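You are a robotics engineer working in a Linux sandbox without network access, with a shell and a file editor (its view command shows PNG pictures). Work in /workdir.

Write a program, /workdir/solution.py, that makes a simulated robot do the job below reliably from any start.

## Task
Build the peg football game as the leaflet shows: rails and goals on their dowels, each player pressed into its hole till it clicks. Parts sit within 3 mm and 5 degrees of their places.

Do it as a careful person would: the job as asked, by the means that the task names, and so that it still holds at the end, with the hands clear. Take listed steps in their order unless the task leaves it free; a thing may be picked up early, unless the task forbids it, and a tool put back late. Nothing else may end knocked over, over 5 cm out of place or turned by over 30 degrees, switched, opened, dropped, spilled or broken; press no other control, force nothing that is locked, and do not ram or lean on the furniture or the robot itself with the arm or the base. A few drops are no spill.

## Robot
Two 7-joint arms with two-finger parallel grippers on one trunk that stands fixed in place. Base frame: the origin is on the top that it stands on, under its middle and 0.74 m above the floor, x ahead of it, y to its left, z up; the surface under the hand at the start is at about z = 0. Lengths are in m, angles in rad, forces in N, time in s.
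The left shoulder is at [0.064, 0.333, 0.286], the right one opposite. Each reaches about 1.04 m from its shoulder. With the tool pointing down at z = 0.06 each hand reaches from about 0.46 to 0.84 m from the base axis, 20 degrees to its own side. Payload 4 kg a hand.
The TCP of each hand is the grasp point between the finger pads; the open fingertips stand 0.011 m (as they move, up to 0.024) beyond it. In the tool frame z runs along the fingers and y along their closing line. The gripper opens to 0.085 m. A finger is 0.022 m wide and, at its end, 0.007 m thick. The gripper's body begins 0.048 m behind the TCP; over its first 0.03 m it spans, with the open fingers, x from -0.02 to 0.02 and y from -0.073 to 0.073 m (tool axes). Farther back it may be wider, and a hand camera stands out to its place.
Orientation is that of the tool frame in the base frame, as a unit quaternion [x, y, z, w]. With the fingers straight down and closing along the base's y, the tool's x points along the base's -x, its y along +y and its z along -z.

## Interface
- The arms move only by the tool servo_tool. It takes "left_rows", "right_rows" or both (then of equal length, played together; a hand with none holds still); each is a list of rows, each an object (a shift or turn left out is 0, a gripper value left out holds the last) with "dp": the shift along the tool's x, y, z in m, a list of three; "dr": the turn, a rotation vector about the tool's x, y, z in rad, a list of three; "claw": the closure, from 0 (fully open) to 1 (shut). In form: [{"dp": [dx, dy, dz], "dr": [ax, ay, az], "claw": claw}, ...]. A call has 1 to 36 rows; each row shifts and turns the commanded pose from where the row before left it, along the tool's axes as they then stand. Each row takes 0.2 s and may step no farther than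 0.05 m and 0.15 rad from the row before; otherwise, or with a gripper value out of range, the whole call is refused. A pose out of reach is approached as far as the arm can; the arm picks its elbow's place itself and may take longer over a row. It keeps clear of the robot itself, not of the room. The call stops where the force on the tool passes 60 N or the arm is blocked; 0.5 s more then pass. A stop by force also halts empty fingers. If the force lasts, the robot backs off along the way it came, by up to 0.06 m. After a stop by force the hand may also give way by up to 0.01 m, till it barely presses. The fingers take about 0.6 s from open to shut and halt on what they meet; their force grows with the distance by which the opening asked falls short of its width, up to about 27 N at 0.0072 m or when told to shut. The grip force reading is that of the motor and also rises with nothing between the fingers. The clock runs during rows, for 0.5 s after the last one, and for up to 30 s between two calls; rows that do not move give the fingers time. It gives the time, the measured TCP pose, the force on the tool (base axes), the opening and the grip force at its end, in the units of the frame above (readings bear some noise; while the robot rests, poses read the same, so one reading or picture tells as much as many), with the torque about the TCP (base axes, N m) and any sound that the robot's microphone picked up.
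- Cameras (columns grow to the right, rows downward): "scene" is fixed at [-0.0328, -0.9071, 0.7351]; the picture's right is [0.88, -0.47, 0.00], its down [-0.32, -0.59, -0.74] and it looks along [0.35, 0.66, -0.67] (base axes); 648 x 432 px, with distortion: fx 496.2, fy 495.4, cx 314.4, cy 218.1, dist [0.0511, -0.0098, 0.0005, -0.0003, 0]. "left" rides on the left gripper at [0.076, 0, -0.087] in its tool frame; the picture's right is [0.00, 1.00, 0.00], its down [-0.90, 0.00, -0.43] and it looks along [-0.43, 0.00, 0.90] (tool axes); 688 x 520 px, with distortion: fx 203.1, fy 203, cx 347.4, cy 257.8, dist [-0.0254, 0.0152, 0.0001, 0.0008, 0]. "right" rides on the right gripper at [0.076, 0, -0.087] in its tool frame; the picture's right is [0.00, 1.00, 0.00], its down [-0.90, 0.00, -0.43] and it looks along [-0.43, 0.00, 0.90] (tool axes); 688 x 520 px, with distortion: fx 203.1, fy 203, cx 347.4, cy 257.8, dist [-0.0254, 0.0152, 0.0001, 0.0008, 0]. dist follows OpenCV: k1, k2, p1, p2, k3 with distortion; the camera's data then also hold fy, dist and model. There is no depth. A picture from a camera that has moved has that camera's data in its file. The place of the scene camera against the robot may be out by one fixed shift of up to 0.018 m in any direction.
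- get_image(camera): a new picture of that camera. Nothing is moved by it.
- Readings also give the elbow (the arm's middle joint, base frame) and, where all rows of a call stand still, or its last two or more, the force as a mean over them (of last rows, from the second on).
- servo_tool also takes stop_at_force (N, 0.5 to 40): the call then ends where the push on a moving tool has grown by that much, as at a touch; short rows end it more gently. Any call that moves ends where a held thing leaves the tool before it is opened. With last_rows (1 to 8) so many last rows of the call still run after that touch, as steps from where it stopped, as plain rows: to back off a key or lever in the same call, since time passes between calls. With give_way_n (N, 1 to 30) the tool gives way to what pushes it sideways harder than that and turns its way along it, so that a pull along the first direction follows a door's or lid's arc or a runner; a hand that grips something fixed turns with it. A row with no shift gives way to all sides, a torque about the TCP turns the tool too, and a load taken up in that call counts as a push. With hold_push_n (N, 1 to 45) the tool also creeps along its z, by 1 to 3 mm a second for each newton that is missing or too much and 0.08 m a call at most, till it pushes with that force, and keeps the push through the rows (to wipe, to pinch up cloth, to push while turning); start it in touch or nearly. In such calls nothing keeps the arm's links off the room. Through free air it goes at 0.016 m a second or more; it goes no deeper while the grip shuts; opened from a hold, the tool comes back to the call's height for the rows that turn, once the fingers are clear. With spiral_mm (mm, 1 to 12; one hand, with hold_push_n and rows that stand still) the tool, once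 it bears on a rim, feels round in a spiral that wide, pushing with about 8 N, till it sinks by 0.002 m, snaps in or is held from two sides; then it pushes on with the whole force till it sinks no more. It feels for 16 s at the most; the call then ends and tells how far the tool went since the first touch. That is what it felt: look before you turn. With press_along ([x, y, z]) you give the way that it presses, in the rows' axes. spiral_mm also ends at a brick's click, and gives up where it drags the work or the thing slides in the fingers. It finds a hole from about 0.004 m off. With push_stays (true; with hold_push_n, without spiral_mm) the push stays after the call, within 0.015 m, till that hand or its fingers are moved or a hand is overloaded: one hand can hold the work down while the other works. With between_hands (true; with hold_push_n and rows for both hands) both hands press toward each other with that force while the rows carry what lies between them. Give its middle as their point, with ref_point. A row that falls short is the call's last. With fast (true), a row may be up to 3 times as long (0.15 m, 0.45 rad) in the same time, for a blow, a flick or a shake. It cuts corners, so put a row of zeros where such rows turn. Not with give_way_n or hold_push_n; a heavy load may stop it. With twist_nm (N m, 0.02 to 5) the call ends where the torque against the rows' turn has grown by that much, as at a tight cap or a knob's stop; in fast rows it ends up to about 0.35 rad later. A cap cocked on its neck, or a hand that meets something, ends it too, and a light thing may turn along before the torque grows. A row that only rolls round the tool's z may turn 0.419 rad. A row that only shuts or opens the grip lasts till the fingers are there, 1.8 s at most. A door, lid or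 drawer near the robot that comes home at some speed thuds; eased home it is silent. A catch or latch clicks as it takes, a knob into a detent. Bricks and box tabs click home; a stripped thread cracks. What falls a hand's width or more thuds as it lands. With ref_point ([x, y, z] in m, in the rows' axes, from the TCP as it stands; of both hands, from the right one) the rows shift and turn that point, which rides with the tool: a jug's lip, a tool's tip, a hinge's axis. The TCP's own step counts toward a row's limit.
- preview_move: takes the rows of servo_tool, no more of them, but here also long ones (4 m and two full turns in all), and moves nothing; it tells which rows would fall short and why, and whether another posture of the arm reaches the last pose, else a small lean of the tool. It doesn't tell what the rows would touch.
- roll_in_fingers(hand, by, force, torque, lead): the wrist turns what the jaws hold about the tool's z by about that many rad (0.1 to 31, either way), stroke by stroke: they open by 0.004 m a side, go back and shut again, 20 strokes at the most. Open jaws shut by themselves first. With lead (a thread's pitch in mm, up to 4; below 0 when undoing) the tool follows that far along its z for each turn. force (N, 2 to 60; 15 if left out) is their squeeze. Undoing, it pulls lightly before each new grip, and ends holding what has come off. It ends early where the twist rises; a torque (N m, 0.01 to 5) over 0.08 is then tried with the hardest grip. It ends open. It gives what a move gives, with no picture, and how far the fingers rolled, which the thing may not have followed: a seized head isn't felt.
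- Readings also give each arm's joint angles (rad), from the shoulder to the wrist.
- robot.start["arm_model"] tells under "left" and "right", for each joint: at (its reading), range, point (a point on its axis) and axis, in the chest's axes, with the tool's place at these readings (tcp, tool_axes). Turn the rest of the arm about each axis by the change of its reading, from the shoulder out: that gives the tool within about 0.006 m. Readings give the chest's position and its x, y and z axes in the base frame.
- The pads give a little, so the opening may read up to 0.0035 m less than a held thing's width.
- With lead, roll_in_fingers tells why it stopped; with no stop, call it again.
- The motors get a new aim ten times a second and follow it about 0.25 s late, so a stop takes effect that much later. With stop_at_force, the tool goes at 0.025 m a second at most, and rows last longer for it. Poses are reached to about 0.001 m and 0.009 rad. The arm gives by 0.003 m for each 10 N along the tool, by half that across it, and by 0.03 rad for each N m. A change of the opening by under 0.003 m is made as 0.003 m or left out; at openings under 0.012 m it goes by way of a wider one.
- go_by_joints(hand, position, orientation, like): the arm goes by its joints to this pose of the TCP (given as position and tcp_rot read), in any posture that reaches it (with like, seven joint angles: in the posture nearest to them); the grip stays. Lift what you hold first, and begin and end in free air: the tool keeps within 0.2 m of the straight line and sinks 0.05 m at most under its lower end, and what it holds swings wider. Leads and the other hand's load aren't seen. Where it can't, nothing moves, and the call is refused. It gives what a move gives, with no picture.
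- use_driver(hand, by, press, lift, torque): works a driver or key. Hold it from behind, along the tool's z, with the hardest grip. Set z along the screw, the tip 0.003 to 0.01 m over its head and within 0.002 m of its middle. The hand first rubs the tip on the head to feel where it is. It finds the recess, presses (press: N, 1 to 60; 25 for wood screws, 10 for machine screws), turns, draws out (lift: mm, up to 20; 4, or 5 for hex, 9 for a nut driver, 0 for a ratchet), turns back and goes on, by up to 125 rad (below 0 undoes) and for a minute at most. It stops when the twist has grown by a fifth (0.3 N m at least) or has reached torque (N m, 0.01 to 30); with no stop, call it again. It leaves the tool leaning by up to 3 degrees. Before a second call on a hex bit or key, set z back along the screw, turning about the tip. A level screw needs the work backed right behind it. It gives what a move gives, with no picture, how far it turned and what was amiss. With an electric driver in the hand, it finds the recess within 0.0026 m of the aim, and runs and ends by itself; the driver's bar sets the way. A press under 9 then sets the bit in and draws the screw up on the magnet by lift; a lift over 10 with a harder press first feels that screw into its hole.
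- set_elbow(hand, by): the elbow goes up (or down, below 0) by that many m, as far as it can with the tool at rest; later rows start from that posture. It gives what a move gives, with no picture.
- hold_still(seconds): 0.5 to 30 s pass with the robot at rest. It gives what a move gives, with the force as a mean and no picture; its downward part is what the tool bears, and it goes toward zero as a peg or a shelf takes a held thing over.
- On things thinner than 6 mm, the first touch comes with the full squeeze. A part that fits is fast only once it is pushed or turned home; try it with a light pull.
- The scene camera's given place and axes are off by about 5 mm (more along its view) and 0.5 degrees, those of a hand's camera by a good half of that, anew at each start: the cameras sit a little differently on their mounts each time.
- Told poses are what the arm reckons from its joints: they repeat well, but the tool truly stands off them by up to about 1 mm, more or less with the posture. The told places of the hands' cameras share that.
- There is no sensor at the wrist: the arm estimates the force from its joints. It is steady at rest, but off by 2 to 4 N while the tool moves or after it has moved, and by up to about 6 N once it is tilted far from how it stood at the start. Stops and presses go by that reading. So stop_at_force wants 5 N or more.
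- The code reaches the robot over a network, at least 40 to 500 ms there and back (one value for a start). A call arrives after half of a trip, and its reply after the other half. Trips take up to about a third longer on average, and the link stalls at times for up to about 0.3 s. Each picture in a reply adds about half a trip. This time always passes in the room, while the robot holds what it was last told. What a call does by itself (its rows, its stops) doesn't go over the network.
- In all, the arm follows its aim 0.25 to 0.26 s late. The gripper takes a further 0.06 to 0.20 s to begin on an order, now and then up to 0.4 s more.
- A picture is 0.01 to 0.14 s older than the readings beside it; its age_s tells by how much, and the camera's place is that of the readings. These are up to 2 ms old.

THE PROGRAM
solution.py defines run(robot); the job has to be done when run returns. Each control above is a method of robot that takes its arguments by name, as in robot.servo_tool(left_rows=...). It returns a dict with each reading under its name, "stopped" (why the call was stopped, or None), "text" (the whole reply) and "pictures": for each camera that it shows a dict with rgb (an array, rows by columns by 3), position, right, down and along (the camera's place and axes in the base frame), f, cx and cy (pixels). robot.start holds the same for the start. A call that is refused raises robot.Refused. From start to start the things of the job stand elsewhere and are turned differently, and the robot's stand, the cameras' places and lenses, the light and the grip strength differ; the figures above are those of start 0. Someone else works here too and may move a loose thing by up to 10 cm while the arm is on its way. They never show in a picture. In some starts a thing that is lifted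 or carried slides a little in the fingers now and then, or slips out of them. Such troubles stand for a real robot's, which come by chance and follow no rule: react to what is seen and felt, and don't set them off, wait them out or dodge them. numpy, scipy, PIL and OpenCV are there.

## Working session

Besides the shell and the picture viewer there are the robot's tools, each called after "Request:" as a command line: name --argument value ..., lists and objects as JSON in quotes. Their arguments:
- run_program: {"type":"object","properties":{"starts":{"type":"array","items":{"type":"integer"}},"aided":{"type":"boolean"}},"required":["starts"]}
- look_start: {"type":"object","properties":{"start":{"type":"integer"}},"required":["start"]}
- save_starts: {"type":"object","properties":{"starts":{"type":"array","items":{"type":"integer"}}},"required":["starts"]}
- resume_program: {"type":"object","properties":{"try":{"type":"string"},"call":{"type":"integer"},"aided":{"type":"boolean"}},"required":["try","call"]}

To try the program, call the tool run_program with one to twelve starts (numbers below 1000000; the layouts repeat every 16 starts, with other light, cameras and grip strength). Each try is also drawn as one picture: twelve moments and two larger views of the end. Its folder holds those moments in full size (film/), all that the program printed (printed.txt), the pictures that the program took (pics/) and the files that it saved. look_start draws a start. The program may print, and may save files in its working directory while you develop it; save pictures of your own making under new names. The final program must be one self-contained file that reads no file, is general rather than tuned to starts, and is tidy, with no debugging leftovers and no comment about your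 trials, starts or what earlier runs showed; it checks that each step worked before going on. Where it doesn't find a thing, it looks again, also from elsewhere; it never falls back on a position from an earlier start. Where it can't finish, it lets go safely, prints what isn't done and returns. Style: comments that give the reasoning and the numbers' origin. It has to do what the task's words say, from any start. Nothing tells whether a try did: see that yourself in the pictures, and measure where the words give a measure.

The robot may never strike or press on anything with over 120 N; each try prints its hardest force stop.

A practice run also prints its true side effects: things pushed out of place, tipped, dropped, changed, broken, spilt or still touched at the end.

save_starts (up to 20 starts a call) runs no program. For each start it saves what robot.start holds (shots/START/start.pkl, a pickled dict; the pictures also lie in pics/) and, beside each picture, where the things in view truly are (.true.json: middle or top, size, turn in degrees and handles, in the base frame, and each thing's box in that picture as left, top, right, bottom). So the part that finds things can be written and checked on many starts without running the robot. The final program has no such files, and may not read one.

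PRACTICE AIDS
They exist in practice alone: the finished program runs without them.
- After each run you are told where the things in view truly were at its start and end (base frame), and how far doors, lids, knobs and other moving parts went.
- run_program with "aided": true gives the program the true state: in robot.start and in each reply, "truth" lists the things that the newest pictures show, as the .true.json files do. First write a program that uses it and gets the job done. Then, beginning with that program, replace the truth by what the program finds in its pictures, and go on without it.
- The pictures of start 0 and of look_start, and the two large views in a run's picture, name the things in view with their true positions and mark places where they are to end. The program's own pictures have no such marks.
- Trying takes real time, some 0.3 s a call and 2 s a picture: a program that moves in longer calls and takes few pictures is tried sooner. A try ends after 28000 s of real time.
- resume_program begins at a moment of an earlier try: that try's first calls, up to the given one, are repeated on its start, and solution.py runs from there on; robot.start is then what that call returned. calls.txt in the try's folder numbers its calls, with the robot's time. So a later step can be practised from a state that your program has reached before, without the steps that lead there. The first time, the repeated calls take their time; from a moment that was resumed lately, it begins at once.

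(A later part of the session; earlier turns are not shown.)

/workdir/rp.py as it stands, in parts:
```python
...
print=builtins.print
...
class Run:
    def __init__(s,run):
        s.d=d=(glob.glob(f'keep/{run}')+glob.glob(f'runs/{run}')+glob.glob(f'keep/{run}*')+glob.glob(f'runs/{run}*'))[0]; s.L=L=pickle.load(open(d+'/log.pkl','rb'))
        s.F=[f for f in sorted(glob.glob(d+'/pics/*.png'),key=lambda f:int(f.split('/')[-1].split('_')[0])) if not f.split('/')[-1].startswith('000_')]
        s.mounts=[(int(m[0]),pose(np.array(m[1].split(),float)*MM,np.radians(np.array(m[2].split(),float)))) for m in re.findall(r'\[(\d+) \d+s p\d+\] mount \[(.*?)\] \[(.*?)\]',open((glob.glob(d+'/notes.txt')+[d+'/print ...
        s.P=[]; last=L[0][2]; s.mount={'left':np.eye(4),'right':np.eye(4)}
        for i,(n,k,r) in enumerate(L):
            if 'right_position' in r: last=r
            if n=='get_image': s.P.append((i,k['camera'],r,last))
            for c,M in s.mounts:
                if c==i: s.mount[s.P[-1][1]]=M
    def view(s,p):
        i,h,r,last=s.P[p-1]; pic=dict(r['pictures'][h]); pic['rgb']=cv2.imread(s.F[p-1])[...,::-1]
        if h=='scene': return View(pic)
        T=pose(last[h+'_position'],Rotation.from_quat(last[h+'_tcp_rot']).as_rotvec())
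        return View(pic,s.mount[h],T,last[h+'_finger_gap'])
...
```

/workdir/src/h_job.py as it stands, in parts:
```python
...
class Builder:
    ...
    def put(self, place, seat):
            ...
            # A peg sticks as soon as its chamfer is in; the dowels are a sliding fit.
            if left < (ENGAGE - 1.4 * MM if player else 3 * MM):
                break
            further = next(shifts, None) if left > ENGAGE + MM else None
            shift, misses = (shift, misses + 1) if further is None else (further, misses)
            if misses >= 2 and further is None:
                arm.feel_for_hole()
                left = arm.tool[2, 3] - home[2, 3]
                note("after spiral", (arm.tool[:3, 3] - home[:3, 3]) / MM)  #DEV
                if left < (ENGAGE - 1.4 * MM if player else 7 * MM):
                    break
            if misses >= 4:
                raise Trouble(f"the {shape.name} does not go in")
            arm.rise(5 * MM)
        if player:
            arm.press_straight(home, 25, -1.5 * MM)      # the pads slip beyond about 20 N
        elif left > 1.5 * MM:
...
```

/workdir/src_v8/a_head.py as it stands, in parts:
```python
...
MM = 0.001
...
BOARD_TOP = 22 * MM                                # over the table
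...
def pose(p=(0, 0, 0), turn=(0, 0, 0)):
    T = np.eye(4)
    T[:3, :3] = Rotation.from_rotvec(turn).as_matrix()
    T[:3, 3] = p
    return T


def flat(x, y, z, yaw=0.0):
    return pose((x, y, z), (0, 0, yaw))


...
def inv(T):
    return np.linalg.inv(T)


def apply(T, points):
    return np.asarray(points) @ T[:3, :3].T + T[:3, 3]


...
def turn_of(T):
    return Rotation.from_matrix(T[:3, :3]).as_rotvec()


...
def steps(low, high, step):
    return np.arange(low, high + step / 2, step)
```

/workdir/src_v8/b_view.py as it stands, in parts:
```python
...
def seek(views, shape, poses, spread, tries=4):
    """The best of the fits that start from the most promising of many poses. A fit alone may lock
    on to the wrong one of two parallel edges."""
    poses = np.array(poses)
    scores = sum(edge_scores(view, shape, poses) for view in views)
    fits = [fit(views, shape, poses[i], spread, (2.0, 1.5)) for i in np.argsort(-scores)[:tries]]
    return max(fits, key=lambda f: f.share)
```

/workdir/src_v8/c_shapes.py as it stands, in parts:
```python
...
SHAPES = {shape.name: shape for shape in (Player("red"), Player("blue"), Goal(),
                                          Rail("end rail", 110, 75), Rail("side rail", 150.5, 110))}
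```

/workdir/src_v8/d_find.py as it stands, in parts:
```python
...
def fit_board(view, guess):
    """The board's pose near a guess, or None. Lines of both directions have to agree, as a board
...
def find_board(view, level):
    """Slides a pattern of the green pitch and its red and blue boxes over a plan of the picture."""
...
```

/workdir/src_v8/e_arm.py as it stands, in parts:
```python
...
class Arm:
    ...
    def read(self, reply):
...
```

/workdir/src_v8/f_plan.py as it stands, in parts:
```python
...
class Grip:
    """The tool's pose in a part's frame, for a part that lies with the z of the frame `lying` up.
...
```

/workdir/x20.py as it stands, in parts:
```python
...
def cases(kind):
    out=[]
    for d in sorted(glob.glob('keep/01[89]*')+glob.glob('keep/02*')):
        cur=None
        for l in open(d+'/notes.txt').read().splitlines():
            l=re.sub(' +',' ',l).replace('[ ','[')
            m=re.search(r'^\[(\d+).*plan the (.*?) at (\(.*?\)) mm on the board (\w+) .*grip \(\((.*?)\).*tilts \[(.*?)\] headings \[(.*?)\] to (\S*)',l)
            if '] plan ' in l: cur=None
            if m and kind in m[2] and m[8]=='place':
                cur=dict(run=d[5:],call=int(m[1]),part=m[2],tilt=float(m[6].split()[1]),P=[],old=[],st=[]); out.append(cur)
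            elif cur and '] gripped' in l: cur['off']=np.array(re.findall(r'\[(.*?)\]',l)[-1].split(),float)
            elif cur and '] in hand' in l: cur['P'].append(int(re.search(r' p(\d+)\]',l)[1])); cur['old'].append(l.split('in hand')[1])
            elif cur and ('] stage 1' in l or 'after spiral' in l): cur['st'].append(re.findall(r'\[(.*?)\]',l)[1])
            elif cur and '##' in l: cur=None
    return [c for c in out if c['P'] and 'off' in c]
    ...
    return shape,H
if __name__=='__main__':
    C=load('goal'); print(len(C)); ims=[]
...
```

```bash
cd /workdir && sed -n 1,228p src/b_view.py
```

```text
# ------------------------------------------------------------------------------------------------
# Pictures
# ------------------------------------------------------------------------------------------------
def behind_boxes(eye, points, boxes):
    """Which points are hidden from the eye by one of the boxes (each a low and a high corner)."""
    step = eye - points
    step = np.where(np.abs(step) < 1e-9, 1e-9, step)
    hidden = np.zeros(points.shape[:-1], bool)
    for lo, hi in boxes:
        a, b = (np.asarray(lo) - points) / step, (np.asarray(hi) - points) / step
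        hidden |= np.maximum(np.minimum(a, b).max(-1), 0) < np.minimum(np.maximum(a, b).min(-1), 1)
    return hidden


class View:
    """A picture with its camera. `mount` corrects the told camera pose; `tool` and `gap` tell where
    the fingers hide the scene."""

    def __init__(self, picture, mount=np.eye(4), tool=None, gap=FULL_GAP):
        self.rgb = np.asarray(picture["rgb"], np.float32)
        u, _, vt = np.linalg.svd(np.array([picture["right"], picture["down"], picture["along"]]).T)
        self.told = pose(picture["position"])
        self.told[:3, :3] = u @ vt
        self.T = self.told @ mount
        self.focal = np.array([picture["f"], picture.get("fy", picture["f"])])
        self.centre = np.array([picture["cx"], picture["cy"]])
        self.dist = np.array(picture.get("dist", np.zeros(5)), float)
        self.tool, self.gap = tool, gap
        self.maps, self.unknown = {}, 1.0

    def without(self, things):
        """The same picture, but no colour counts where these things (shapes and poses) are."""
        view = copy.copy(self)
        view.maps, view.unknown = {}, np.ones(self.rgb.shape[:2], np.float32)
        for shape, T in things:
            points, _ = shape.contour(apply(inv(T), self.eye), T[2, :3])
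            cv2.fillConvexPoly(view.unknown, cv2.convexHull(np.int32(self.project(apply(T, points)).round())), 0)
        return view

    @property
    def eye(self):
        return self.T[:3, 3]

    def project(self, points, camera=None):
        T = self.T if camera is None else camera
        q = (points - T[:3, 3]) @ T[:3, :3]
        depth = np.maximum(q[..., 2], 1e-3)
        x, y = np.clip(q[..., 0] / depth, -3, 3), np.clip(q[..., 1] / depth, -3, 3)
        r = x * x + y * y
        k1, k2, p1, p2, k3 = self.dist
        g = 1 + r * (k1 + r * (k2 + r * k3))
        bent = np.stack([x * g + 2 * p1 * x * y + p2 * (r + 2 * x * x),
                         y * g + p1 * (r + 2 * y * y) + 2 * p2 * x * y], -1)
        return bent * self.focal + self.centre

    def on_level(self, uv, z):
        """Where the ray of a pixel meets the level z."""
        bent = ((np.asarray(uv, float) - self.centre) / self.focal).reshape(1, 1, 2)
        ray = self.T[:3, :3] @ np.append(cv2.undistortPoints(bent, np.eye(3), self.dist).ravel(), 1)
        return self.eye + ray * (z - self.eye[2]) / min(ray[2], -1e-3)

    def sees(self, points):
        uv = self.project(points)
        seen = np.all((uv > 4) & (uv < np.array(self.rgb.shape[1::-1]) - 5), -1)
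        seen &= (points - self.eye) @ self.T[:3, 2] > 0.02
        if self.tool is None:
            return seen
        to_tool = inv(self.tool)
        return seen & ~behind_boxes(apply(to_tool, self.eye), apply(to_tool, points), hand_boxes(self.gap))

    def contour(self, shape, T):
        """The points of a shape's contour that are in sight, and its directions there, in its own frame."""
        points, along = shape.contour(apply(inv(T), self.eye), T[2, :3])
        seen = self.sees(apply(T, points))
        return points[seen], along[seen]

    def sample(self, image, uv, how=cv2.INTER_LINEAR):
        grid = uv.reshape(-1, uv.shape[-2], 2).astype(np.float32)
        values = cv2.remap(image, grid[..., 0], grid[..., 1], how, borderMode=cv2.BORDER_REPLICATE)
        return values.reshape(uv.shape[:-1] + image.shape[2:])

    def across(self, points, along):
        """Pixels of points on a contour, and the contour's normals in the picture."""
        uv = self.project(points)
        t = unit(self.project(points + 1e-4 * along) - uv)
        return uv, np.stack([-t[..., 1], t[..., 0]], -1)

    def colour(self, name):
        """How well each pixel fits a colour, 0 to 1. Log ratios of the channels hardly change with
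        light and shade. The limits lie between the materials' (log R/G, log B/G): red (1.0, -0.2),
        blue (-0.3, 0.5), green (-0.6, -0.6), white (0, 0), wood (0.2, -0.25), orange (0.5, -0.7),
        teal (-0.4, 0). The rails' brown is wood that is redder than the table, except in a glare."""
        if name not in self.maps:
            soft = cv2.GaussianBlur(self.rgb, (0, 0), 0.7)
            log = np.log(soft + 8)
            r, b = log[..., 0] - log[..., 1], log[..., 2] - log[..., 1]
            if name == "red":
                fits = ramp(r + b, 0.15, 0.45) * ramp(r, 0.35, 0.55)
            elif name == "blue":
                fits = ramp(b, 0.12, 0.3) * ramp(b - r, 0.15, 0.35)
            elif name == "green":
                fits = ramp(-r, 0.15, 0.35) * ramp(-b, 0.2, 0.4)
            elif name == "teal":
                fits = ramp(-r, 0.12, 0.22) * ramp(np.abs(b), 0.3, 0.2)
            elif name == "orange":
                fits = ramp(r, 0.27, 0.33) * ramp(r, 0.85, 0.7) * ramp(-b, 0.3, 0.38)
            elif name == "white":
                fits = ramp(np.hypot(r, b + 0.03), 0.3, 0.17) * ramp(soft[..., 1], 60, 100)
            else:
                fits = ramp(r, 0.0, 0.12) * ramp(r - b, 1.1, 0.85) * ramp(r + b, 0.5, 0.3)
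            if name == "brown":
                table = np.median(np.append(r[(fits > 0.5) & (soft[..., 1] > 70)], 0.15))
                fits *= 0.3 + 0.7 * ramp(r - table, 0.03, 0.1)
            self.maps[name] = (fits * self.unknown).astype(np.float32)
        return self.maps[name]

    def plan(self, middle, half, cell, z):
        """A square grid on the level z: its points, their pixels, and which of them are in sight."""
        s = np.arange(-half, half + cell / 2, cell)
        x, y = np.meshgrid(middle[0] + s, middle[1] + s)
        points = np.stack([x, y, np.full_like(x, z)], -1)
        return points, self.project(points), self.sees(points)


def peak_offsets(strength, s):
    """Place and height of each row's highest point, refined by a parabola; and whether it is a top."""
    i = strength[:, 1:-1].argmax(1) + 1
    a, b, c = (strength[np.arange(len(i)), i + k] for k in (-1, 0, 1))
    offset = s[i] + (s[1] - s[0]) * 0.5 * (a - c) / np.minimum(a - 2 * b + c, -1e-6)
    return offset, b, (b >= a) & (b >= c)


def find_edges(view, points, along, reach):
    """The strongest colour step within `reach` pixels across each contour point."""
    uv, n = view.across(points, along)
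    s = np.arange(-reach - 0.75, reach + 0.8, 0.25)
    line = uv[:, None] + s[:, None] * n[:, None]
    side = np.stack([-n[:, 1], n[:, 0]], -1)[:, None]
    profile = sum(view.sample(view.rgb, line + k * side, cv2.INTER_CUBIC) for k in (-0.8, 0, 0.8)) / 3
    profile = cv2.GaussianBlur(profile, (7, 1), 1.5)
    offset, height, top = peak_offsets(norm(profile[:, 4:] - profile[:, :-4]), s[2:-2])
    return top & (height > 5), uv + offset[:, None] * n, n


def find_lines(view, points, along, reach):
    """The middle of the white line within `reach` m across each point. White is the only colour of
    the pitch that is bright in its darkest channel; the lines are 2 mm wide."""
    if "darkest" not in view.maps:
        view.maps["darkest"] = view.rgb.min(2)
    side, flank, cell = np.cross(UP, along), 15, 0.2 * MM
    count = int(reach / cell) + flank
    s = np.arange(-count, count + 1) * cell
    uv = view.project(points[:, None] + s[:, None] * side[:, None])
    profile = cv2.GaussianBlur(view.sample(view.maps["darkest"], uv, cv2.INTER_CUBIC), (13, 1), 3)
    ridge = profile[:, flank:-flank] - np.maximum(profile[:, :-2 * flank], profile[:, 2 * flank:])
    rows, i = np.arange(len(points)), ridge.argmax(1)
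    height = ridge[rows, i]
    near = i[:, None] + flank + np.arange(-10, 11)
    crest = profile[rows[:, None], near]
    crest = np.maximum(crest - crest.max(1, keepdims=True) + 0.6 * height[:, None], 1e-9)
    offset = (s[near] * crest).sum(1) / crest.sum(1)
    uv, n = view.across(points + offset[:, None] * side, along)
    return (height > 14) & (i > 0) & (i < ridge.shape[1] - 1), uv, n


class Fit:
    """A fitted pose, how many contour points are in sight, and the share of them that bear it out."""

    def __init__(self, T, count, share):
        self.T, self.count, self.share = T, count, share


def fit(views, shape, start, spread, reaches=None):
    """Fits a shape's contour to the pictures. `spread` is how far each of the three shifts and three
    turns is trusted to lie from `start`, in level axes that follow the shape's x; 0 holds it fixed."""
    spread = np.maximum(np.asarray(spread, float), 1e-7)
    axes = flat(*start[:3, 3], np.arctan2(start[1, 0], start[0, 0]))
    within = inv(axes) @ start

    def at(x):
        return axes @ pose(x[:3], x[3:]) @ within

    x, agreed = np.zeros(6), np.zeros(0, bool)
    for reach in reaches or shape.reaches:
        T, found = at(x), []
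        for view in views:
            points, along = view.contour(shape, T)
            if len(points):
                found.append((view, points) + shape.measure(view, apply(T, points), along @ T[:3, :3].T, reach))
        if not found:
            return Fit(start, 0, 0.0)

        def misses(x):
            T = at(x)
            return np.concatenate([dot(view.project(apply(T, points)) - uv, n) for view, points, _, uv, n in found])

        good = np.concatenate([f[2] for f in found])
        for scale in (2.0, 1.0, 0.5, 0.5):
            # Cauchy weights shut out shadows and foreign edges. Neighbouring points err alike, so
            # each counts as if it were 1.5 px uncertain.
            r = misses(x)
            J = np.array([(misses(x + d) - r) / 1e-6 for d in np.eye(6) * 1e-6]).T
            w = good / (1 + (r / scale) ** 2) / 1.5 ** 2
            x -= np.linalg.solve(J.T @ (J * w[:, None]) + np.diag(spread ** -2), J.T @ (w * r) + x / spread ** 2)
        agreed = good & (np.abs(misses(x)) < 0.9)
    return Fit(at(x), len(agreed), agreed.mean())


def edge_scores(view, shape, poses, reach=1.0):
    """For poses near each other, how much of the shape's contour lies within `reach` pixels of a
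    colour step, 0 to 1."""
    points, along = view.contour(shape, poses[len(poses) // 2])
    if len(points) < 12:
        return np.zeros(len(poses))
    uv, n = view.across(apply_each(poses, points), along @ poses[:, :3, :3].transpose(0, 2, 1))
    a, b = view.sample(view.rgb, uv + reach * n), view.sample(view.rgb, uv - reach * n)
    return np.sqrt(ramp(norm(a - b) / (norm(a + b) / 2 + 40), 0.02, 0.4)).mean(1)


def seek(views, shape, poses, spread, tries=4):
    """The best of the fits that start from the most promising of many poses. A fit alone may lock
    on to the wrong one of two parallel edges."""
    poses = np.array(poses)
    scores = sum(edge_scores(view, shape, poses) for view in views)
    fits = [fit(views, shape, poses[i], spread, (2.0, 1.5)) for i in np.argsort(-scores)[:tries]]
    return max(fits, key=lambda f: f.share)
```

```bash
cd /workdir && sed -n 1,125p src/f_plan.py; sed -n 80,190p src/a_head.py
```

```text
# ------------------------------------------------------------------------------------------------
# Grips, and the room they need
# ------------------------------------------------------------------------------------------------
CAMERA_AHEAD = 76 * MM
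BULK = np.array([[(0.02, -0.046, -0.125), (0.1, 0.046, -0.072)],           # the camera,
                 [(-0.038, -0.038, -0.142), (0.038, 0.038, -0.08)],        # the gripper's base,
                 [(-0.046, -0.046, -0.33), (0.046, 0.046, -0.142)]])       # the wrist
LEANS = np.radians([0, 8, 15, 22, 30, -10, -20, -30])      # an upright tool cannot work near its shoulder
IMPOSSIBLE = 30.0                                          # cost above which a pose is not used
PADS_GIVE = 3.5 * MM                                       # the opening may read this much under a width


def corners(boxes):
    picks = np.array([(i, j, k) for i in (0, 1) for j in (0, 1) for k in (0, 1)])
    return np.concatenate([np.where(picks, hi, lo) for lo, hi in boxes])


def beyond_boxes(points, boxes):
    """How far each point is from the nearest of the boxes; below 0 inside one."""
    outside = np.maximum(boxes[:, 0] - points[:, None], points[:, None] - boxes[:, 1])
    return (norm(np.maximum(outside, 0)) + np.minimum(outside.max(-1), 0)).min(1)


def over_block(T, half, points):
    return np.all(np.abs(apply(inv(T), points)[..., :2]) < half, -1)


class Grip:
    """The tool's pose in a part's frame, for a part that lies with the z of the frame `lying` up.
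    The pads' middle line goes through `middle`, and their lowest corner reaches `depth` below it.
    `opening` is the gap on the way in and out. Sizes are given in mm."""

    def __init__(self, middle, depth, width, opening, heading, lean, cost=0.0, lying=np.eye(4)):
        self.width, self.opening, self.cost = width * MM, opening * MM, cost
        along = (depth * MM - FINGER_HALF * abs(np.sin(lean))) / np.cos(lean)
        self.tool = (shifted(lying, np.array(middle) * MM) @ hand_at((0, 0, 0), heading, lean)
                     @ pose((0, 0, along - tip_reach(self.width))))
        self.up, self.seats = lying[:3, 2], upright(lying)
        self.kind = middle, width, self.seats

    def suits(self, T):
        return T[..., 2, :3] @ self.up > 0.7


class Push(Grip):
    """The shut fingertips at a spot, behind a part or on top of it, to slide the part toward `yaw`."""

    def __init__(self, part, spot, lean, yaw, cost, on_top):
        super().__init__((0, 0, 0), 0, 0, 0, 0, lean, cost, inv(part.T) @ spot)
        self.on_top, self.kind = on_top, (round(yaw / (np.pi / 4)) % 8, on_top)


def seating_grips(shape):
    """Grips on an upright part. They leave 4 mm for slip before the fingers land on the board or a goal's tabs."""
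    if shape.sort == "player":
        # A hand that leans the other way sees a player too nearly from above to measure it.
        return [Grip((0, 0, 13), 9, 15, 30, 0, lean) for lean in LEANS if lean >= 0]
    if shape.sort == "goal":
        return [Grip((0, 0, 30), 16, 64, opening, heading, lean, 0.3 * (heading == 0) + (80 - opening) / 8)
                for heading in (0, np.pi) for lean in LEANS for opening in (80, 72)]
    # A rail is best taken in its middle, but a seated goal bars the middle of an end rail. Off its
    # middle a rail droops unless the pads cover its whole height.
    return [Grip((x, 0, 13), depth, 14, opening, 0, lean, abs(x) / 60 + 8 * (abs(x) > 70) + (9 - depth) / 4 + (28 - opening) / 8)
            for x in (0, -30, 30, -55, 55, -62, 62, -70, 70, -95, 95) for lean in LEANS for opening in (28, 20)
            for depth in ((9, 3) if abs(x) <= 30 else (9,))]


def rescue_grips(shape):
    """Grips on a fallen part; they end 2 to 3 mm above the ground. To stand a player or a goal up, the
    tool takes it leaning toward its top, and leans the other way by the rest of the quarter turn."""
    plain = [(heading, lean) for heading in (0, np.pi) for lean in np.radians([0, 20, -20])]
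    tipping = [way for lean in np.radians([27, 35, 45, 55, 63]) for way in ((0, lean), (np.pi, -lean))]
    on_back = pose(turn=(0, -np.pi / 2, 0))
    if shape.sort == "player":
        # By its body; else, where that lies against something, by its head or its peg.
        return ([Grip((0, 0, z), 5.2, 15, opening, *way, abs(z - 10) / 5 + (28 - opening) / 6, on_back)
                 for z in (10, 4, 16) for opening in (28, 21) for way in tipping + plain]
                + [Grip((0, 0, z), 5.2, width, width + 8, *way, 4, on_back)
                   for z, width in ((33, 11.2), (-12, 8)) for way in plain])
    if shape.sort == "goal":
        # One that stands on its roof is lifted by a side wall; to lay it down, the fingers slant in under its tabs.
        on_roof, slanting = pose(turn=(0, np.pi, 0)), pose(turn=(0, -3 * np.pi / 4, 0))
        holds = [(26, 8, way, on_back) for way in tipping + plain] + [(35.5, -8, (h, 0), slanting) for h in (0, np.pi)]
        return ([Grip((0, 0, z), depth, 64, opening, *way, (80 - opening) / 8, flat(0, 0, 0, side) @ lying)
                 for side in (0, np.pi) for opening in (80, 72) for z, depth, way, lying in holds]
                + [Grip((0, y, 0), 12, 22, 36, heading + np.pi / 2, lean, 0, on_roof)
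                   for y in (-30, 30) for heading, lean in plain])
    return [Grip((x, 0, 10), depth, 20, opening, *way, abs(x) / 40 + (4 - depth) / 2 + (34 - opening) / 8,
                 pose(turn=(-np.pi / 2, 0, 0)))
            for x in (0, -30, 30, -60, 60, -90, 90) for depth in (4, 0) for opening in (34, 26) for way in plain]


GRIPS = {shape: seating_grips(shape) + rescue_grips(shape) for shape in SHAPES.values()}


class Room:
    """What the hand has to keep clear of: the table, the blocks on it (the pose of each top and its
    half sizes), the parts (as balls), the mast at the origin, and the leaflet's stand, which leans
    back by 30 degrees from just behind the farthest part."""

    def __init__(self, blocks, balls, farthest):
        self.blocks, self.balls, self.farthest = blocks, balls, farthest

    def ground(self, points, margin):
        return np.max([T[2, 3] * over_block(T, half + margin, points) for T, half in self.blocks], 0)

    def beyond_stand(self, points):
        return (points[..., 0] - np.tan(np.pi / 6) * points[..., 2]).max(-1) - self.farthest

    def swerved(self, way, load):
        """A way shifted along x where a long load (points in the tool's frame) would swing into the stand,
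        or into the mast or the arms' feet, which reach to x = 0.11 m. Its ends stay where they are."""
        points = apply_each(np.array(way), load)
        near, far = (np.maximum(depth - np.maximum(np.linspace(depth[0], depth[-1], len(way)), 0), 0)
                     for depth in (0.125 - points[..., 0].min(1), self.beyond_stand(points) + 0.015))
        return [shifted(tool, (x, 0, 0)) for tool, x in zip(way, near - far)]

    def crowding(self, tools, gap):
        """0 for poses with 6 mm to spare all round, 2 at 2 mm, and steeply more when nearer. Each pad
        shuts by up to 8 mm, and would pinch what stands in that way along with the part."""
        boxes = np.concatenate([hand_boxes(gap, 8 * MM), BULK])
        outline = apply_each(tools, corners(boxes))
        beyond = self.beyond_stand(outline)
    return T


def flat(x, y, z, yaw=0.0):
    return pose((x, y, z), (0, 0, yaw))


def hand_at(p, heading, lean=0.0):
    """The tool at p, pointing down, its camera toward `heading`; `lean` lowers the camera's side."""
    return flat(*p, heading) @ pose(turn=(0, lean, 0)) @ DOWN


def about(point, move):
    """A move whose turn is about a point."""
    return pose(point) @ move @ pose(-np.asarray(point))


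def inv(T):
    return np.linalg.inv(T)


def apply(T, points):
    return np.asarray(points) @ T[:3, :3].T + T[:3, 3]


def apply_each(poses, points):
    return points @ poses[:, :3, :3].transpose(0, 2, 1) + poses[:, None, :3, 3]


def shifted(T, by):
    return pose(by) @ T


def turn_of(T):
    return Rotation.from_matrix(T[:3, :3]).as_rotvec()


def yaw_of(T):
    return np.arctan2(T[1, 0] - T[0, 1], T[0, 0] + T[1, 1])


def tilt_of(T):
    return np.arccos(np.clip(T[2, 2], -1, 1))


def upright(T):
    return T[..., 2, 2] > 0.7


def levelled(T, up):
    """A pose turned by the least angle that makes one of its own directions point up."""
    now = T[:3, :3] @ up
    return about(T[:3, 3], pose(turn=unit(np.cross(now, UP)) * np.arccos(np.clip(now[2], -1, 1)))) @ T


def wrap(angle):
    return (angle + np.pi) % (2 * np.pi) - np.pi


def norm(v):
    return np.linalg.norm(v, axis=-1)


def dot(a, b):
    return (a * b).sum(-1)


def unit(v):
    return v / np.maximum(norm(v), 1e-12)[..., None]


def ramp(v, lo, hi):
    return np.clip((v - lo) / (hi - lo), 0, 1)


def steps(low, high, step):
    return np.arange(low, high + step / 2, step)
```

```bash
cd /workdir && cat > x24.py <<'E'
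exec(open('rp.py').read())
import os
def tool_at(R,i,h):
    r=R.L[i][2]; return pose(r[h+'_position'],Rotation.from_quat(r[h+'_tcp_rot']).as_rotvec())
def vec(s): return np.array(s.split(),float)
def cases(kind):
    out=[]
    for d in sorted(glob.glob('keep/018*')+glob.glob('keep/02[45]*')):
        cur=None
        for l in open(d+'/notes.txt').read().splitlines():
            l=re.sub(' +',' ',l).replace('[ ','[')
            m=re.search(r'^\[(\d+).*plan the (.*?) at (\(.*?\)) mm on the board (\w+) .*grip \(\((.*?)\).*tilts \[(.*?)\] headings \[(.*?)\] to (\S*)',l)
            if '] plan ' in l: cur=None
            B=re.findall(r'\[(.*?)\]',l); call=int(B[0].split()[0]) if B and l[0]=='[' else 0
            if m and kind in m[2] and m[8]=='place':
                cur=dict(run=d[5:],call=int(m[1]),part=m[2],at=eval(m[3]),hand=m[4],gx=float(m[5].split(',')[0]),tilt=float(m[6].split()[1]),head=vec(m[7])[1],P=[],st=[]); out.append(cur)
            elif cur and '] both' in l: cur['pick']=vec(B[2]); cur['pp']=int(B[0].split('p')[-1])
            elif cur and '] gripped' in l: cur['off']=vec(B[-1]); cur['gcall']=call
            elif cur and '] in hand' in l: cur['P'].append(int(B[0].split('p')[-1]))
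            elif cur and ('] stage 1' in l or 'after spiral' in l): cur['st'].append((call,cur['P'][-1],vec(B[1]),'S' if 'spiral' in l else ''))
            elif cur and '##' in l: cur=None
    return [c for c in out if c['st'] and 'off' in c]
if __name__=='__main__':
  kind=sys.argv[1]; C=cases(kind); shape=SHAPES[kind]
  for c in C:
    R=Run(c['run']); h=c['hand']; lean=np.radians(c['tilt'])*(-1 if c['tilt'] in (10,20) else 1)
    g=Grip((c['gx'],0,13),9,14,28,0,lean); H=inv(g.tool); H[0,3],H[2,3]=c['off'][0]*MM,c['off'][2]*MM
    pads=np.array([c['gx'],0,12])*MM; board=None; M={}
    for p in c['P'][1:]:
        v=R.view(p); board=find_board(v,BOARD_TOP) if board is None else fit_board(v,board)
        if board is None: break
        T=v.tool@H
        class S:
            reaches=shape.reaches; measure=staticmethod(find_edges)
            def contour(eye,up): P,A=shape.contour(eye+pads,up); return P-pads,A
        b=seek([v],S,[T@pose(pads,(0,a,0)) for a in np.radians(steps(-5,5,0.25))],(0.05*MM,0.4*MM,0.05*MM,0,0.03,0.005),2)
        M[p]=(board,inv(v.tool)@b.T@pose(-pads),b.share)
    if board is None: continue
    c['M']=M; c['H']=H; c['rows']=[]
    print(c['run'],c['call'],c['at'],h[0],c['gx'],c['tilt'],c['head'],'zpick-board',round(c['pick'][2]-board[2,3]/MM,1))
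    for call,p,e,sp in c['st']:
        board,Hb,sh=M[p]; later=[q for q in M if q>p]; Ha=M[later[0]][1] if later else Hb
        tool=tool_at(R,call,h); seat=board@flat(c['at'][0]*MM,c['at'][1]*MM,0,np.pi/2*(kind=='end rail'))
        if seat[:3,0]@(tool@Hb)[:3,0]<0: seat=seat@flat(0,0,0,np.pi)
        E0=inv(seat)@tool@Hb; E=inv(seat)@tool@Ha; L=shape.size[0]/2; J=shape.joints[1,0]
        zs=apply(E,np.array([[L,0,0],[J,0,0],[-J,0,0],[-L,0,0]]))[:,2]/MM; j=apply(E0,shape.joints[::-1])/MM
        c['rows'].append((e[2],apply(E0,pads)[0]/MM-c['gx'],j[0,1],j[1,1],sp))
        print('    %1s left %5.1f  dx %5.2f  yF %5.2f yR %5.2f  pitch before %5.2f after %5.2f  z F..R'%(sp,e[2],apply(E0,pads)[0]/MM-c['gx'],j[0,1],j[1,1],np.degrees(turn_of(E0)[1]),np.degrees(turn_of(E)[1])),zs.round(1) if later else '',round(sh,2))
  pickle.dump(C,open('cache/rails_%s.pkl'%kind[:3],'wb'))
E
python3 x24.py 'side rail' > v/side.txt; wc -l v/side.txt; head -75 v/side.txt; grep -A12 start109 v/side.txt | head -45
```

```text
262 v/side.txt
018_start52 474 (0, -103) r 0.0 15.0 93.0 zpick-board -16.5
      left  15.0  dx  0.65  yF  0.48 yR  0.17  pitch before -2.80 after -2.95  z F..R [22.7 20.6  9.3  7.2] 0.81
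      left  15.2  dx  1.80  yF -0.02 yR  0.16  pitch before -2.79 after -3.19  z F..R [23.5 21.3  9.1  6.8] 0.79
      left   0.3  dx -0.57  yF  0.19 yR  0.70  pitch before -2.61 after -2.61  z F..R  0.86
018_start52 521 (0, 103) r 0.0 8.0 93.0 zpick-board -16.6
      left  14.8  dx -0.36  yF  0.12 yR  0.21  pitch before  1.05 after  2.66  z F..R [ 7.9  9.8 20.  21.9] 0.84
      left   0.3  dx  0.84  yF -0.40 yR  0.02  pitch before  1.85 after  1.85  z F..R  0.8
018_start53 487 (0, -103) r 0.0 0.0 4.0 zpick-board -17.1
      left  14.1  dx  0.66  yF  0.55 yR  0.84  pitch before -0.47 after -1.80  z F..R [18.8 17.5 10.6  9.3] 0.54
      left  14.7  dx  1.47  yF -0.03 yR -0.06  pitch before -1.91 after -2.35  z F..R [20.8 19.2 10.2  8.5] 0.9
      left  10.2  dx -0.95  yF  0.07 yR  0.41  pitch before -1.43 after -0.35  z F..R [11.1 10.8  9.5  9.2] 0.73
      left  10.7  dx -1.09  yF  0.95 yR  0.18  pitch before -0.71 after -0.71  z F..R  0.84
    S left  -0.2  dx -0.24  yF -0.61 yR  0.82  pitch before -0.59 after -0.59  z F..R  0.84
018_start53 540 (0, 103) r 0.0 8.0 4.0 zpick-board -17.0
      left  15.1  dx -0.99  yF  0.55 yR -0.06  pitch before  0.42 after  1.81  z F..R [10.4 11.6 18.6 19.8] 0.84
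      left  -0.2  dx  1.16  yF  0.17 yR  0.11  pitch before  0.53 after  0.53  z F..R  0.8
018_start54 473 (0, -103) r 0.0 15.0 92.0 zpick-board -17.1
      left  14.5  dx  0.03  yF  0.03 yR  0.69  pitch before -0.35 after  1.09  z F..R [11.7 12.4 16.6 17.4] 0.82
      left   9.8  dx  0.68  yF  0.02 yR  0.69  pitch before  0.52 after -1.56  z F..R [13.9 12.8  6.8  5.7] 0.78
      left   9.8  dx  0.39  yF -0.69 yR  0.58  pitch before -1.39 after -1.39  z F..R  0.72
    S left  -0.1  dx  0.44  yF -1.45 yR  1.65  pitch before -1.57 after -1.57  z F..R  0.72
018_start54 522 (0, 103) r 0.0 8.0 92.0 zpick-board -17.2
      left  14.6  dx  0.72  yF -0.16 yR  0.29  pitch before  0.93 after -2.10  z F..R [20.1 18.6 10.6  9.1] 0.74
      left  14.6  dx  1.46  yF  0.01 yR  0.89  pitch before -2.03 after -1.91  z F..R [19.5 18.2 10.9  9.5] 0.79
      left   9.7  dx -0.63  yF  0.16 yR  0.94  pitch before -1.42 after  0.63  z F..R [ 8.   8.4 10.9 11.3] 0.84
      left  10.0  dx -0.81  yF -0.53 yR -0.83  pitch before  0.31 after  0.31  z F..R  0.66
    S left  -0.5  dx -0.26  yF  0.18 yR  0.46  pitch before  0.64 after  0.64  z F..R  0.66
018_start55 530 (0, -103) r 0.0 0.0 77.0 zpick-board -16.7
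      left  14.2  dx  0.73  yF -0.16 yR  0.18  pitch before -0.52 after -3.87  z F..R [24.4 21.7  6.8  4.1] 0.7
      left  14.5  dx  0.68  yF -0.01 yR -0.67  pitch before -3.51 after -1.29  z F..R [17.8 16.9 12.  11.1] 0.6
      left  10.1  dx -0.73  yF  0.05 yR -0.10  pitch before -0.93 after -0.05  z F..R [10.2 10.1  9.9  9.9] 0.82
      left  10.3  dx -0.90  yF -0.04 yR -0.42  pitch before -0.14 after -0.14  z F..R  0.82
    S left  -0.5  dx -0.17  yF  0.13 yR  0.37  pitch before  0.18 after  0.18  z F..R  0.82
018_start55 580 (0, 103) r 0.0 15.0 77.0 zpick-board -15.9
      left  15.1  dx  0.25  yF -0.01 yR -0.00  pitch before  1.04 after  0.01  z F..R [15.1 15.1 15.1 15.1] 0.75
      left   1.0  dx  0.94  yF -0.00 yR  0.64  pitch before -0.74 after -0.74  z F..R  0.54
018_start56 519 (0, -103) r 0.0 22.0 95.0 zpick-board -16.6
      left   0.5  dx -0.60  yF -0.18 yR -0.14  pitch before  0.52 after  0.52  z F..R  0.82
018_start56 554 (0, 103) r 0.0 0.0 95.0 zpick-board -15.3
      left  16.2  dx  0.36  yF  0.47 yR -0.46  pitch before -0.71 after -2.65  z F..R [23.2 21.4 11.2  9.3] 0.82
      left  16.3  dx  1.21  yF  0.27 yR -0.57  pitch before -2.48 after -1.68  z F..R [20.7 19.6 13.1 11.9] 0.7
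      left   1.6  dx -0.77  yF -0.63 yR -0.86  pitch before -0.95 after -0.95  z F..R  0.74
018_start57 499 (0, -103) r 0.0 0.0 -8.0 zpick-board -17.4
      left  -0.3  dx  0.18  yF  0.02 yR -0.21  pitch before  0.54 after  0.54  z F..R  0.71
018_start57 532 (0, 103) r 0.0 8.0 -8.0 zpick-board -17.0
      left  13.8  dx  0.30  yF -0.05 yR -0.70  pitch before -2.20 after -3.16  z F..R [22.1 19.9  7.8  5.5] 0.51
      left  14.8  dx  1.34  yF  0.75 yR  0.17  pitch before -2.70 after -2.10  z F..R [20.3 18.8 10.8  9.3] 0.67
      left  10.1  dx -0.58  yF  0.13 yR -0.03  pitch before -1.67 after -1.20  z F..R [13.2 12.4  7.8  6.9] 0.76
      left  10.0  dx -0.72  yF  0.36 yR -0.01  pitch before -1.32 after -1.32  z F..R  0.84
    S left  -0.6  dx -0.32  yF  0.18 yR -0.23  pitch before -1.21 after -1.21  z F..R  0.84
018_start58 469 (0, -103) l 0.0 0.0 -3.0 zpick-board -16.1
      left   0.8  dx  0.10  yF -0.21 yR  0.14  pitch before -0.07 after -0.07  z F..R  0.93
018_start58 502 (0, 103) l 0.0 8.0 -3.0 zpick-board -16.0
      left  15.1  dx  0.18  yF -0.85 yR  0.29  pitch before -0.31 after -1.14  z F..R [18.  17.2 12.8 12. ] 0.8
      left  15.7  dx  1.00  yF -0.88 yR -0.09  pitch before -0.78 after -2.56  z F..R [22.4 20.6 10.7  8.9] 0.75
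      left   0.8  dx -0.89  yF  0.48 yR  0.08  pitch before -2.22 after -2.22  z F..R  0.64
018_start59 538 (0, -103) l 0.0 8.0 1.0 zpick-board -17.2
      left  13.9  dx  0.39  yF -0.26 yR  0.34  pitch before -2.14 after -3.63  z F..R [23.5 20.9  7.   4.4] 0.67
      left  14.2  dx  1.78  yF  0.45 yR  0.75  pitch before -3.52 after -2.38  z F..R [20.4 18.8  9.6  7.9] 0.78
      left  -0.5  dx -0.73  yF -0.20 yR -0.40  pitch before -1.69 after -1.69  z F..R  0.82
018_start59 585 (0, 103) l 0.0 0.0 1.0 zpick-board -16.2
      left  10.3  dx  0.34  yF -0.49 yR -0.34  pitch before -0.74 after  2.48  z F..R [ 3.8  5.5 15.1 16.8] 0.93
      left  11.6  dx  0.26  yF -0.50 yR  0.12  pitch before  2.14 after  2.28  z F..R [ 5.6  7.2 16.  17.6] 0.93
      left   0.3  dx  0.60  yF -0.98 yR -0.62  pitch before  2.05 after  2.05  z F..R  0.81
018_start60 491 (0, -103) r 0.0 15.0 94.0 zpick-board -17.0
      left   0.3  dx -0.06  yF -0.13 yR  0.33  pitch before  0.52 after  0.52  z F..R  0.81
018_start60 525 (0, 103) r 0.0 8.0 94.0 zpick-board -16.2
      left   0.9  dx -0.62  yF -0.13 yR -0.00  pitch before  0.16 after  0.16  z F..R  0.8
018_start61 465 (0, -103) r 0.0 15.0 88.0 zpick-board -16.9
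      left   0.3  dx  0.41  yF  0.78 yR -0.57  pitch before  3.12 after  3.12  z F..R  0.74
018_start61 500 (0, 103) r 0.0 0.0 88.0 zpick-board -16.5
      left  15.1  dx -0.68  yF -1.07 yR -0.15  pitch before -0.29 after  2.31  z F..R [ 9.  10.7 19.6 21.2] 0.71
      left   0.5  dx  1.01  yF  0.47 yR  0.17  pitch before  1.67 after  1.67  z F..R  0.58
018_start62 569 (0, -103) r 0.0 15.0 91.0 zpick-board -17.6
      left  13.8  dx  0.53  yF -0.51 yR  0.17  pitch before  0.01 after -1.86  z F..R [18.7 17.4 10.2  8.9] 0.75
025_start109 451 (0, -103) r 0.0 15.0 88.0 zpick-board -16.7
      left   0.3  dx  0.22  yF  0.54 yR  0.85  pitch before -2.22 after -2.22  z F..R  0.71
025_start109 487 (0, 103) r 0.0 0.0 88.0 zpick-board -15.2
      left  11.4  dx  0.23  yF -0.26 yR  0.19  pitch before -0.01 after  3.17  z F..R [ 3.1  5.4 17.5 19.8] 0.9
      left  12.5  dx -0.30  yF  0.16 yR -1.04  pitch before  2.84 after  2.89  z F..R [ 4.9  7.  18.1 20.1] 0.9
      left  11.6  dx  0.41  yF -0.42 yR -0.02  pitch before  3.14 after  3.17  z F..R [ 3.3  5.5 17.7 19.9] 0.54
      left  11.9  dx -1.91  yF -1.08 yR -0.70  pitch before  3.32 after  3.18  z F..R [ 3.5  5.8 18.  20.2] 0.84
      left  14.3  dx  2.08  yF -0.45 yR -0.68  pitch before  2.36 after  2.14  z F..R [ 8.7 10.2 18.4 19.9] 0.9
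      left  15.7  dx  1.59  yF -0.02 yR -0.69  pitch before  2.39 after  1.78  z F..R [11.1 12.3 19.2 20.4] 0.9
    S left  11.1  dx -1.38  yF  0.05 yR -0.51  pitch before  3.43 after  2.82  z F..R [ 3.7  5.7 16.6 18.6] 0.9
      left  12.2  dx  1.51  yF  0.08 yR -0.85  pitch before  2.10 after  2.88  z F..R [ 4.7  6.7 17.8 19.8] 0.68
    S left  10.3  dx  1.59  yF -1.62 yR  1.88  pitch before  1.60 after  2.38  z F..R [ 4.1  5.8 14.9 16.6] 0.68
      left  11.6  dx  2.08  yF -0.31 yR -0.62  pitch before  2.47 after  2.47  z F..R  0.76
    S left   9.7  dx  0.73  yF -0.75 yR  4.86  pitch before  2.23 after  2.23  z F..R  0.76
025_start109 589 (0, 103) r 0.0 0.0 87.0 zpick-board -15.5
      left  16.4  dx -0.00  yF -0.09 yR  0.04  pitch before  0.51 after  1.54  z F..R [12.4 13.5 19.4 20.5] 0.7
      left  16.0  dx -0.14  yF -1.28 yR  0.13  pitch before  1.38 after  1.99  z F..R [10.8 12.2 19.8 21.2] 0.82
      left  11.6  dx  0.83  yF -0.09 yR  0.31  pitch before  2.32 after  3.80  z F..R [ 1.7  4.3 18.9 21.6] 0.88
      left  12.8  dx -1.27  yF -0.87 yR -0.47  pitch before  3.46 after  2.91  z F..R [ 5.1  7.2 18.4 20.4] 0.86
      left  15.6  dx  1.34  yF -0.71 yR -0.59  pitch before  2.18 after  1.83  z F..R [10.8 12.1 19.1 20.4] 0.78
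      left  15.7  dx  1.60  yF -0.56 yR  0.47  pitch before  2.15 after  1.77  z F..R [11.  12.3 19.1 20.3] 0.78
    S left  11.0  dx -0.14  yF  0.10 yR  3.63  pitch before  3.44 after  3.06  z F..R [ 3.   5.1 16.9 19. ] 0.78
      left  15.3  dx  1.61  yF -0.16 yR -0.02  pitch before  1.62 after  1.60  z F..R [11.1 12.2 18.3 19.5] 0.78
    S left  10.4  dx -1.93  yF -0.04 yR  1.43  pitch before  3.06 after  3.04  z F..R [ 2.4  4.5 16.2 18.4] 0.78
      left  12.6  dx  2.00  yF -0.08 yR  0.14  pitch before  2.08 after  2.08  z F..R  0.76
    S left   8.1  dx  1.30  yF  2.36 yR 15.02  pitch before  1.60 after  1.60  z F..R  0.76
025_start109 677 (0, 103) r 30.0 0.0 87.0 zpick-board -11.6
      left  13.9  dx  0.12  yF  0.08 yR  0.40  pitch before -2.30 after  2.22  z F..R [ 9.2 10.8 19.3 20.9] 0.75
      left  14.2  dx -0.46  yF -0.61 yR -1.09  pitch before  2.45 after  3.76  z F..R [ 6.4  9.  23.4 26.1] 0.59
      left  12.6  dx  1.25  yF  0.18 yR  0.04  pitch before  3.85 after  3.96  z F..R [ 4.3  7.1 22.3 25.1] 0.52
      left  13.8  dx -2.31  yF  0.48 yR -1.77  pitch before  3.55 after  3.17  z F..R [ 7.2  9.5 21.6 23.9] 0.75
      left   7.8  dx  1.59  yF -0.23 yR -0.21  pitch before  4.14 after  5.36  z F..R [-3.4  0.4 20.9 24.7] 0.8
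      left   7.7  dx  2.05  yF -0.39 yR -0.35  pitch before  4.80 after  5.05  z F..R [-2.9  0.7 20.  23.6] 0.59
    S left   7.2  dx  1.61  yF -0.20 yR -1.32  pitch before  4.55 after  4.81  z F..R [-2.9  0.5 18.9 22.3] 0.59
      left   7.2  dx  2.05  yF -0.65 yR -0.52  pitch before  4.73 after  4.73  z F..R  0.84
    S left  -1.2  dx  2.17  yF -0.70 yR -9.85  pitch before  3.35 after  3.35  z F..R  0.84
025_start110 479 (0, -103) r 30.0 8.0 91.0 zpick-board -17.5
      left  15.3  dx  1.27  yF  0.40 yR -0.54  pitch before -0.19 after -1.86  z F..R [19.2 17.9 10.8  9.5] 0.81
      left   9.2  dx -0.73  yF  0.30 yR -0.43  pitch before -1.62 after -0.47  z F..R [10.2  9.9  8.1  7.8] 0.86
```

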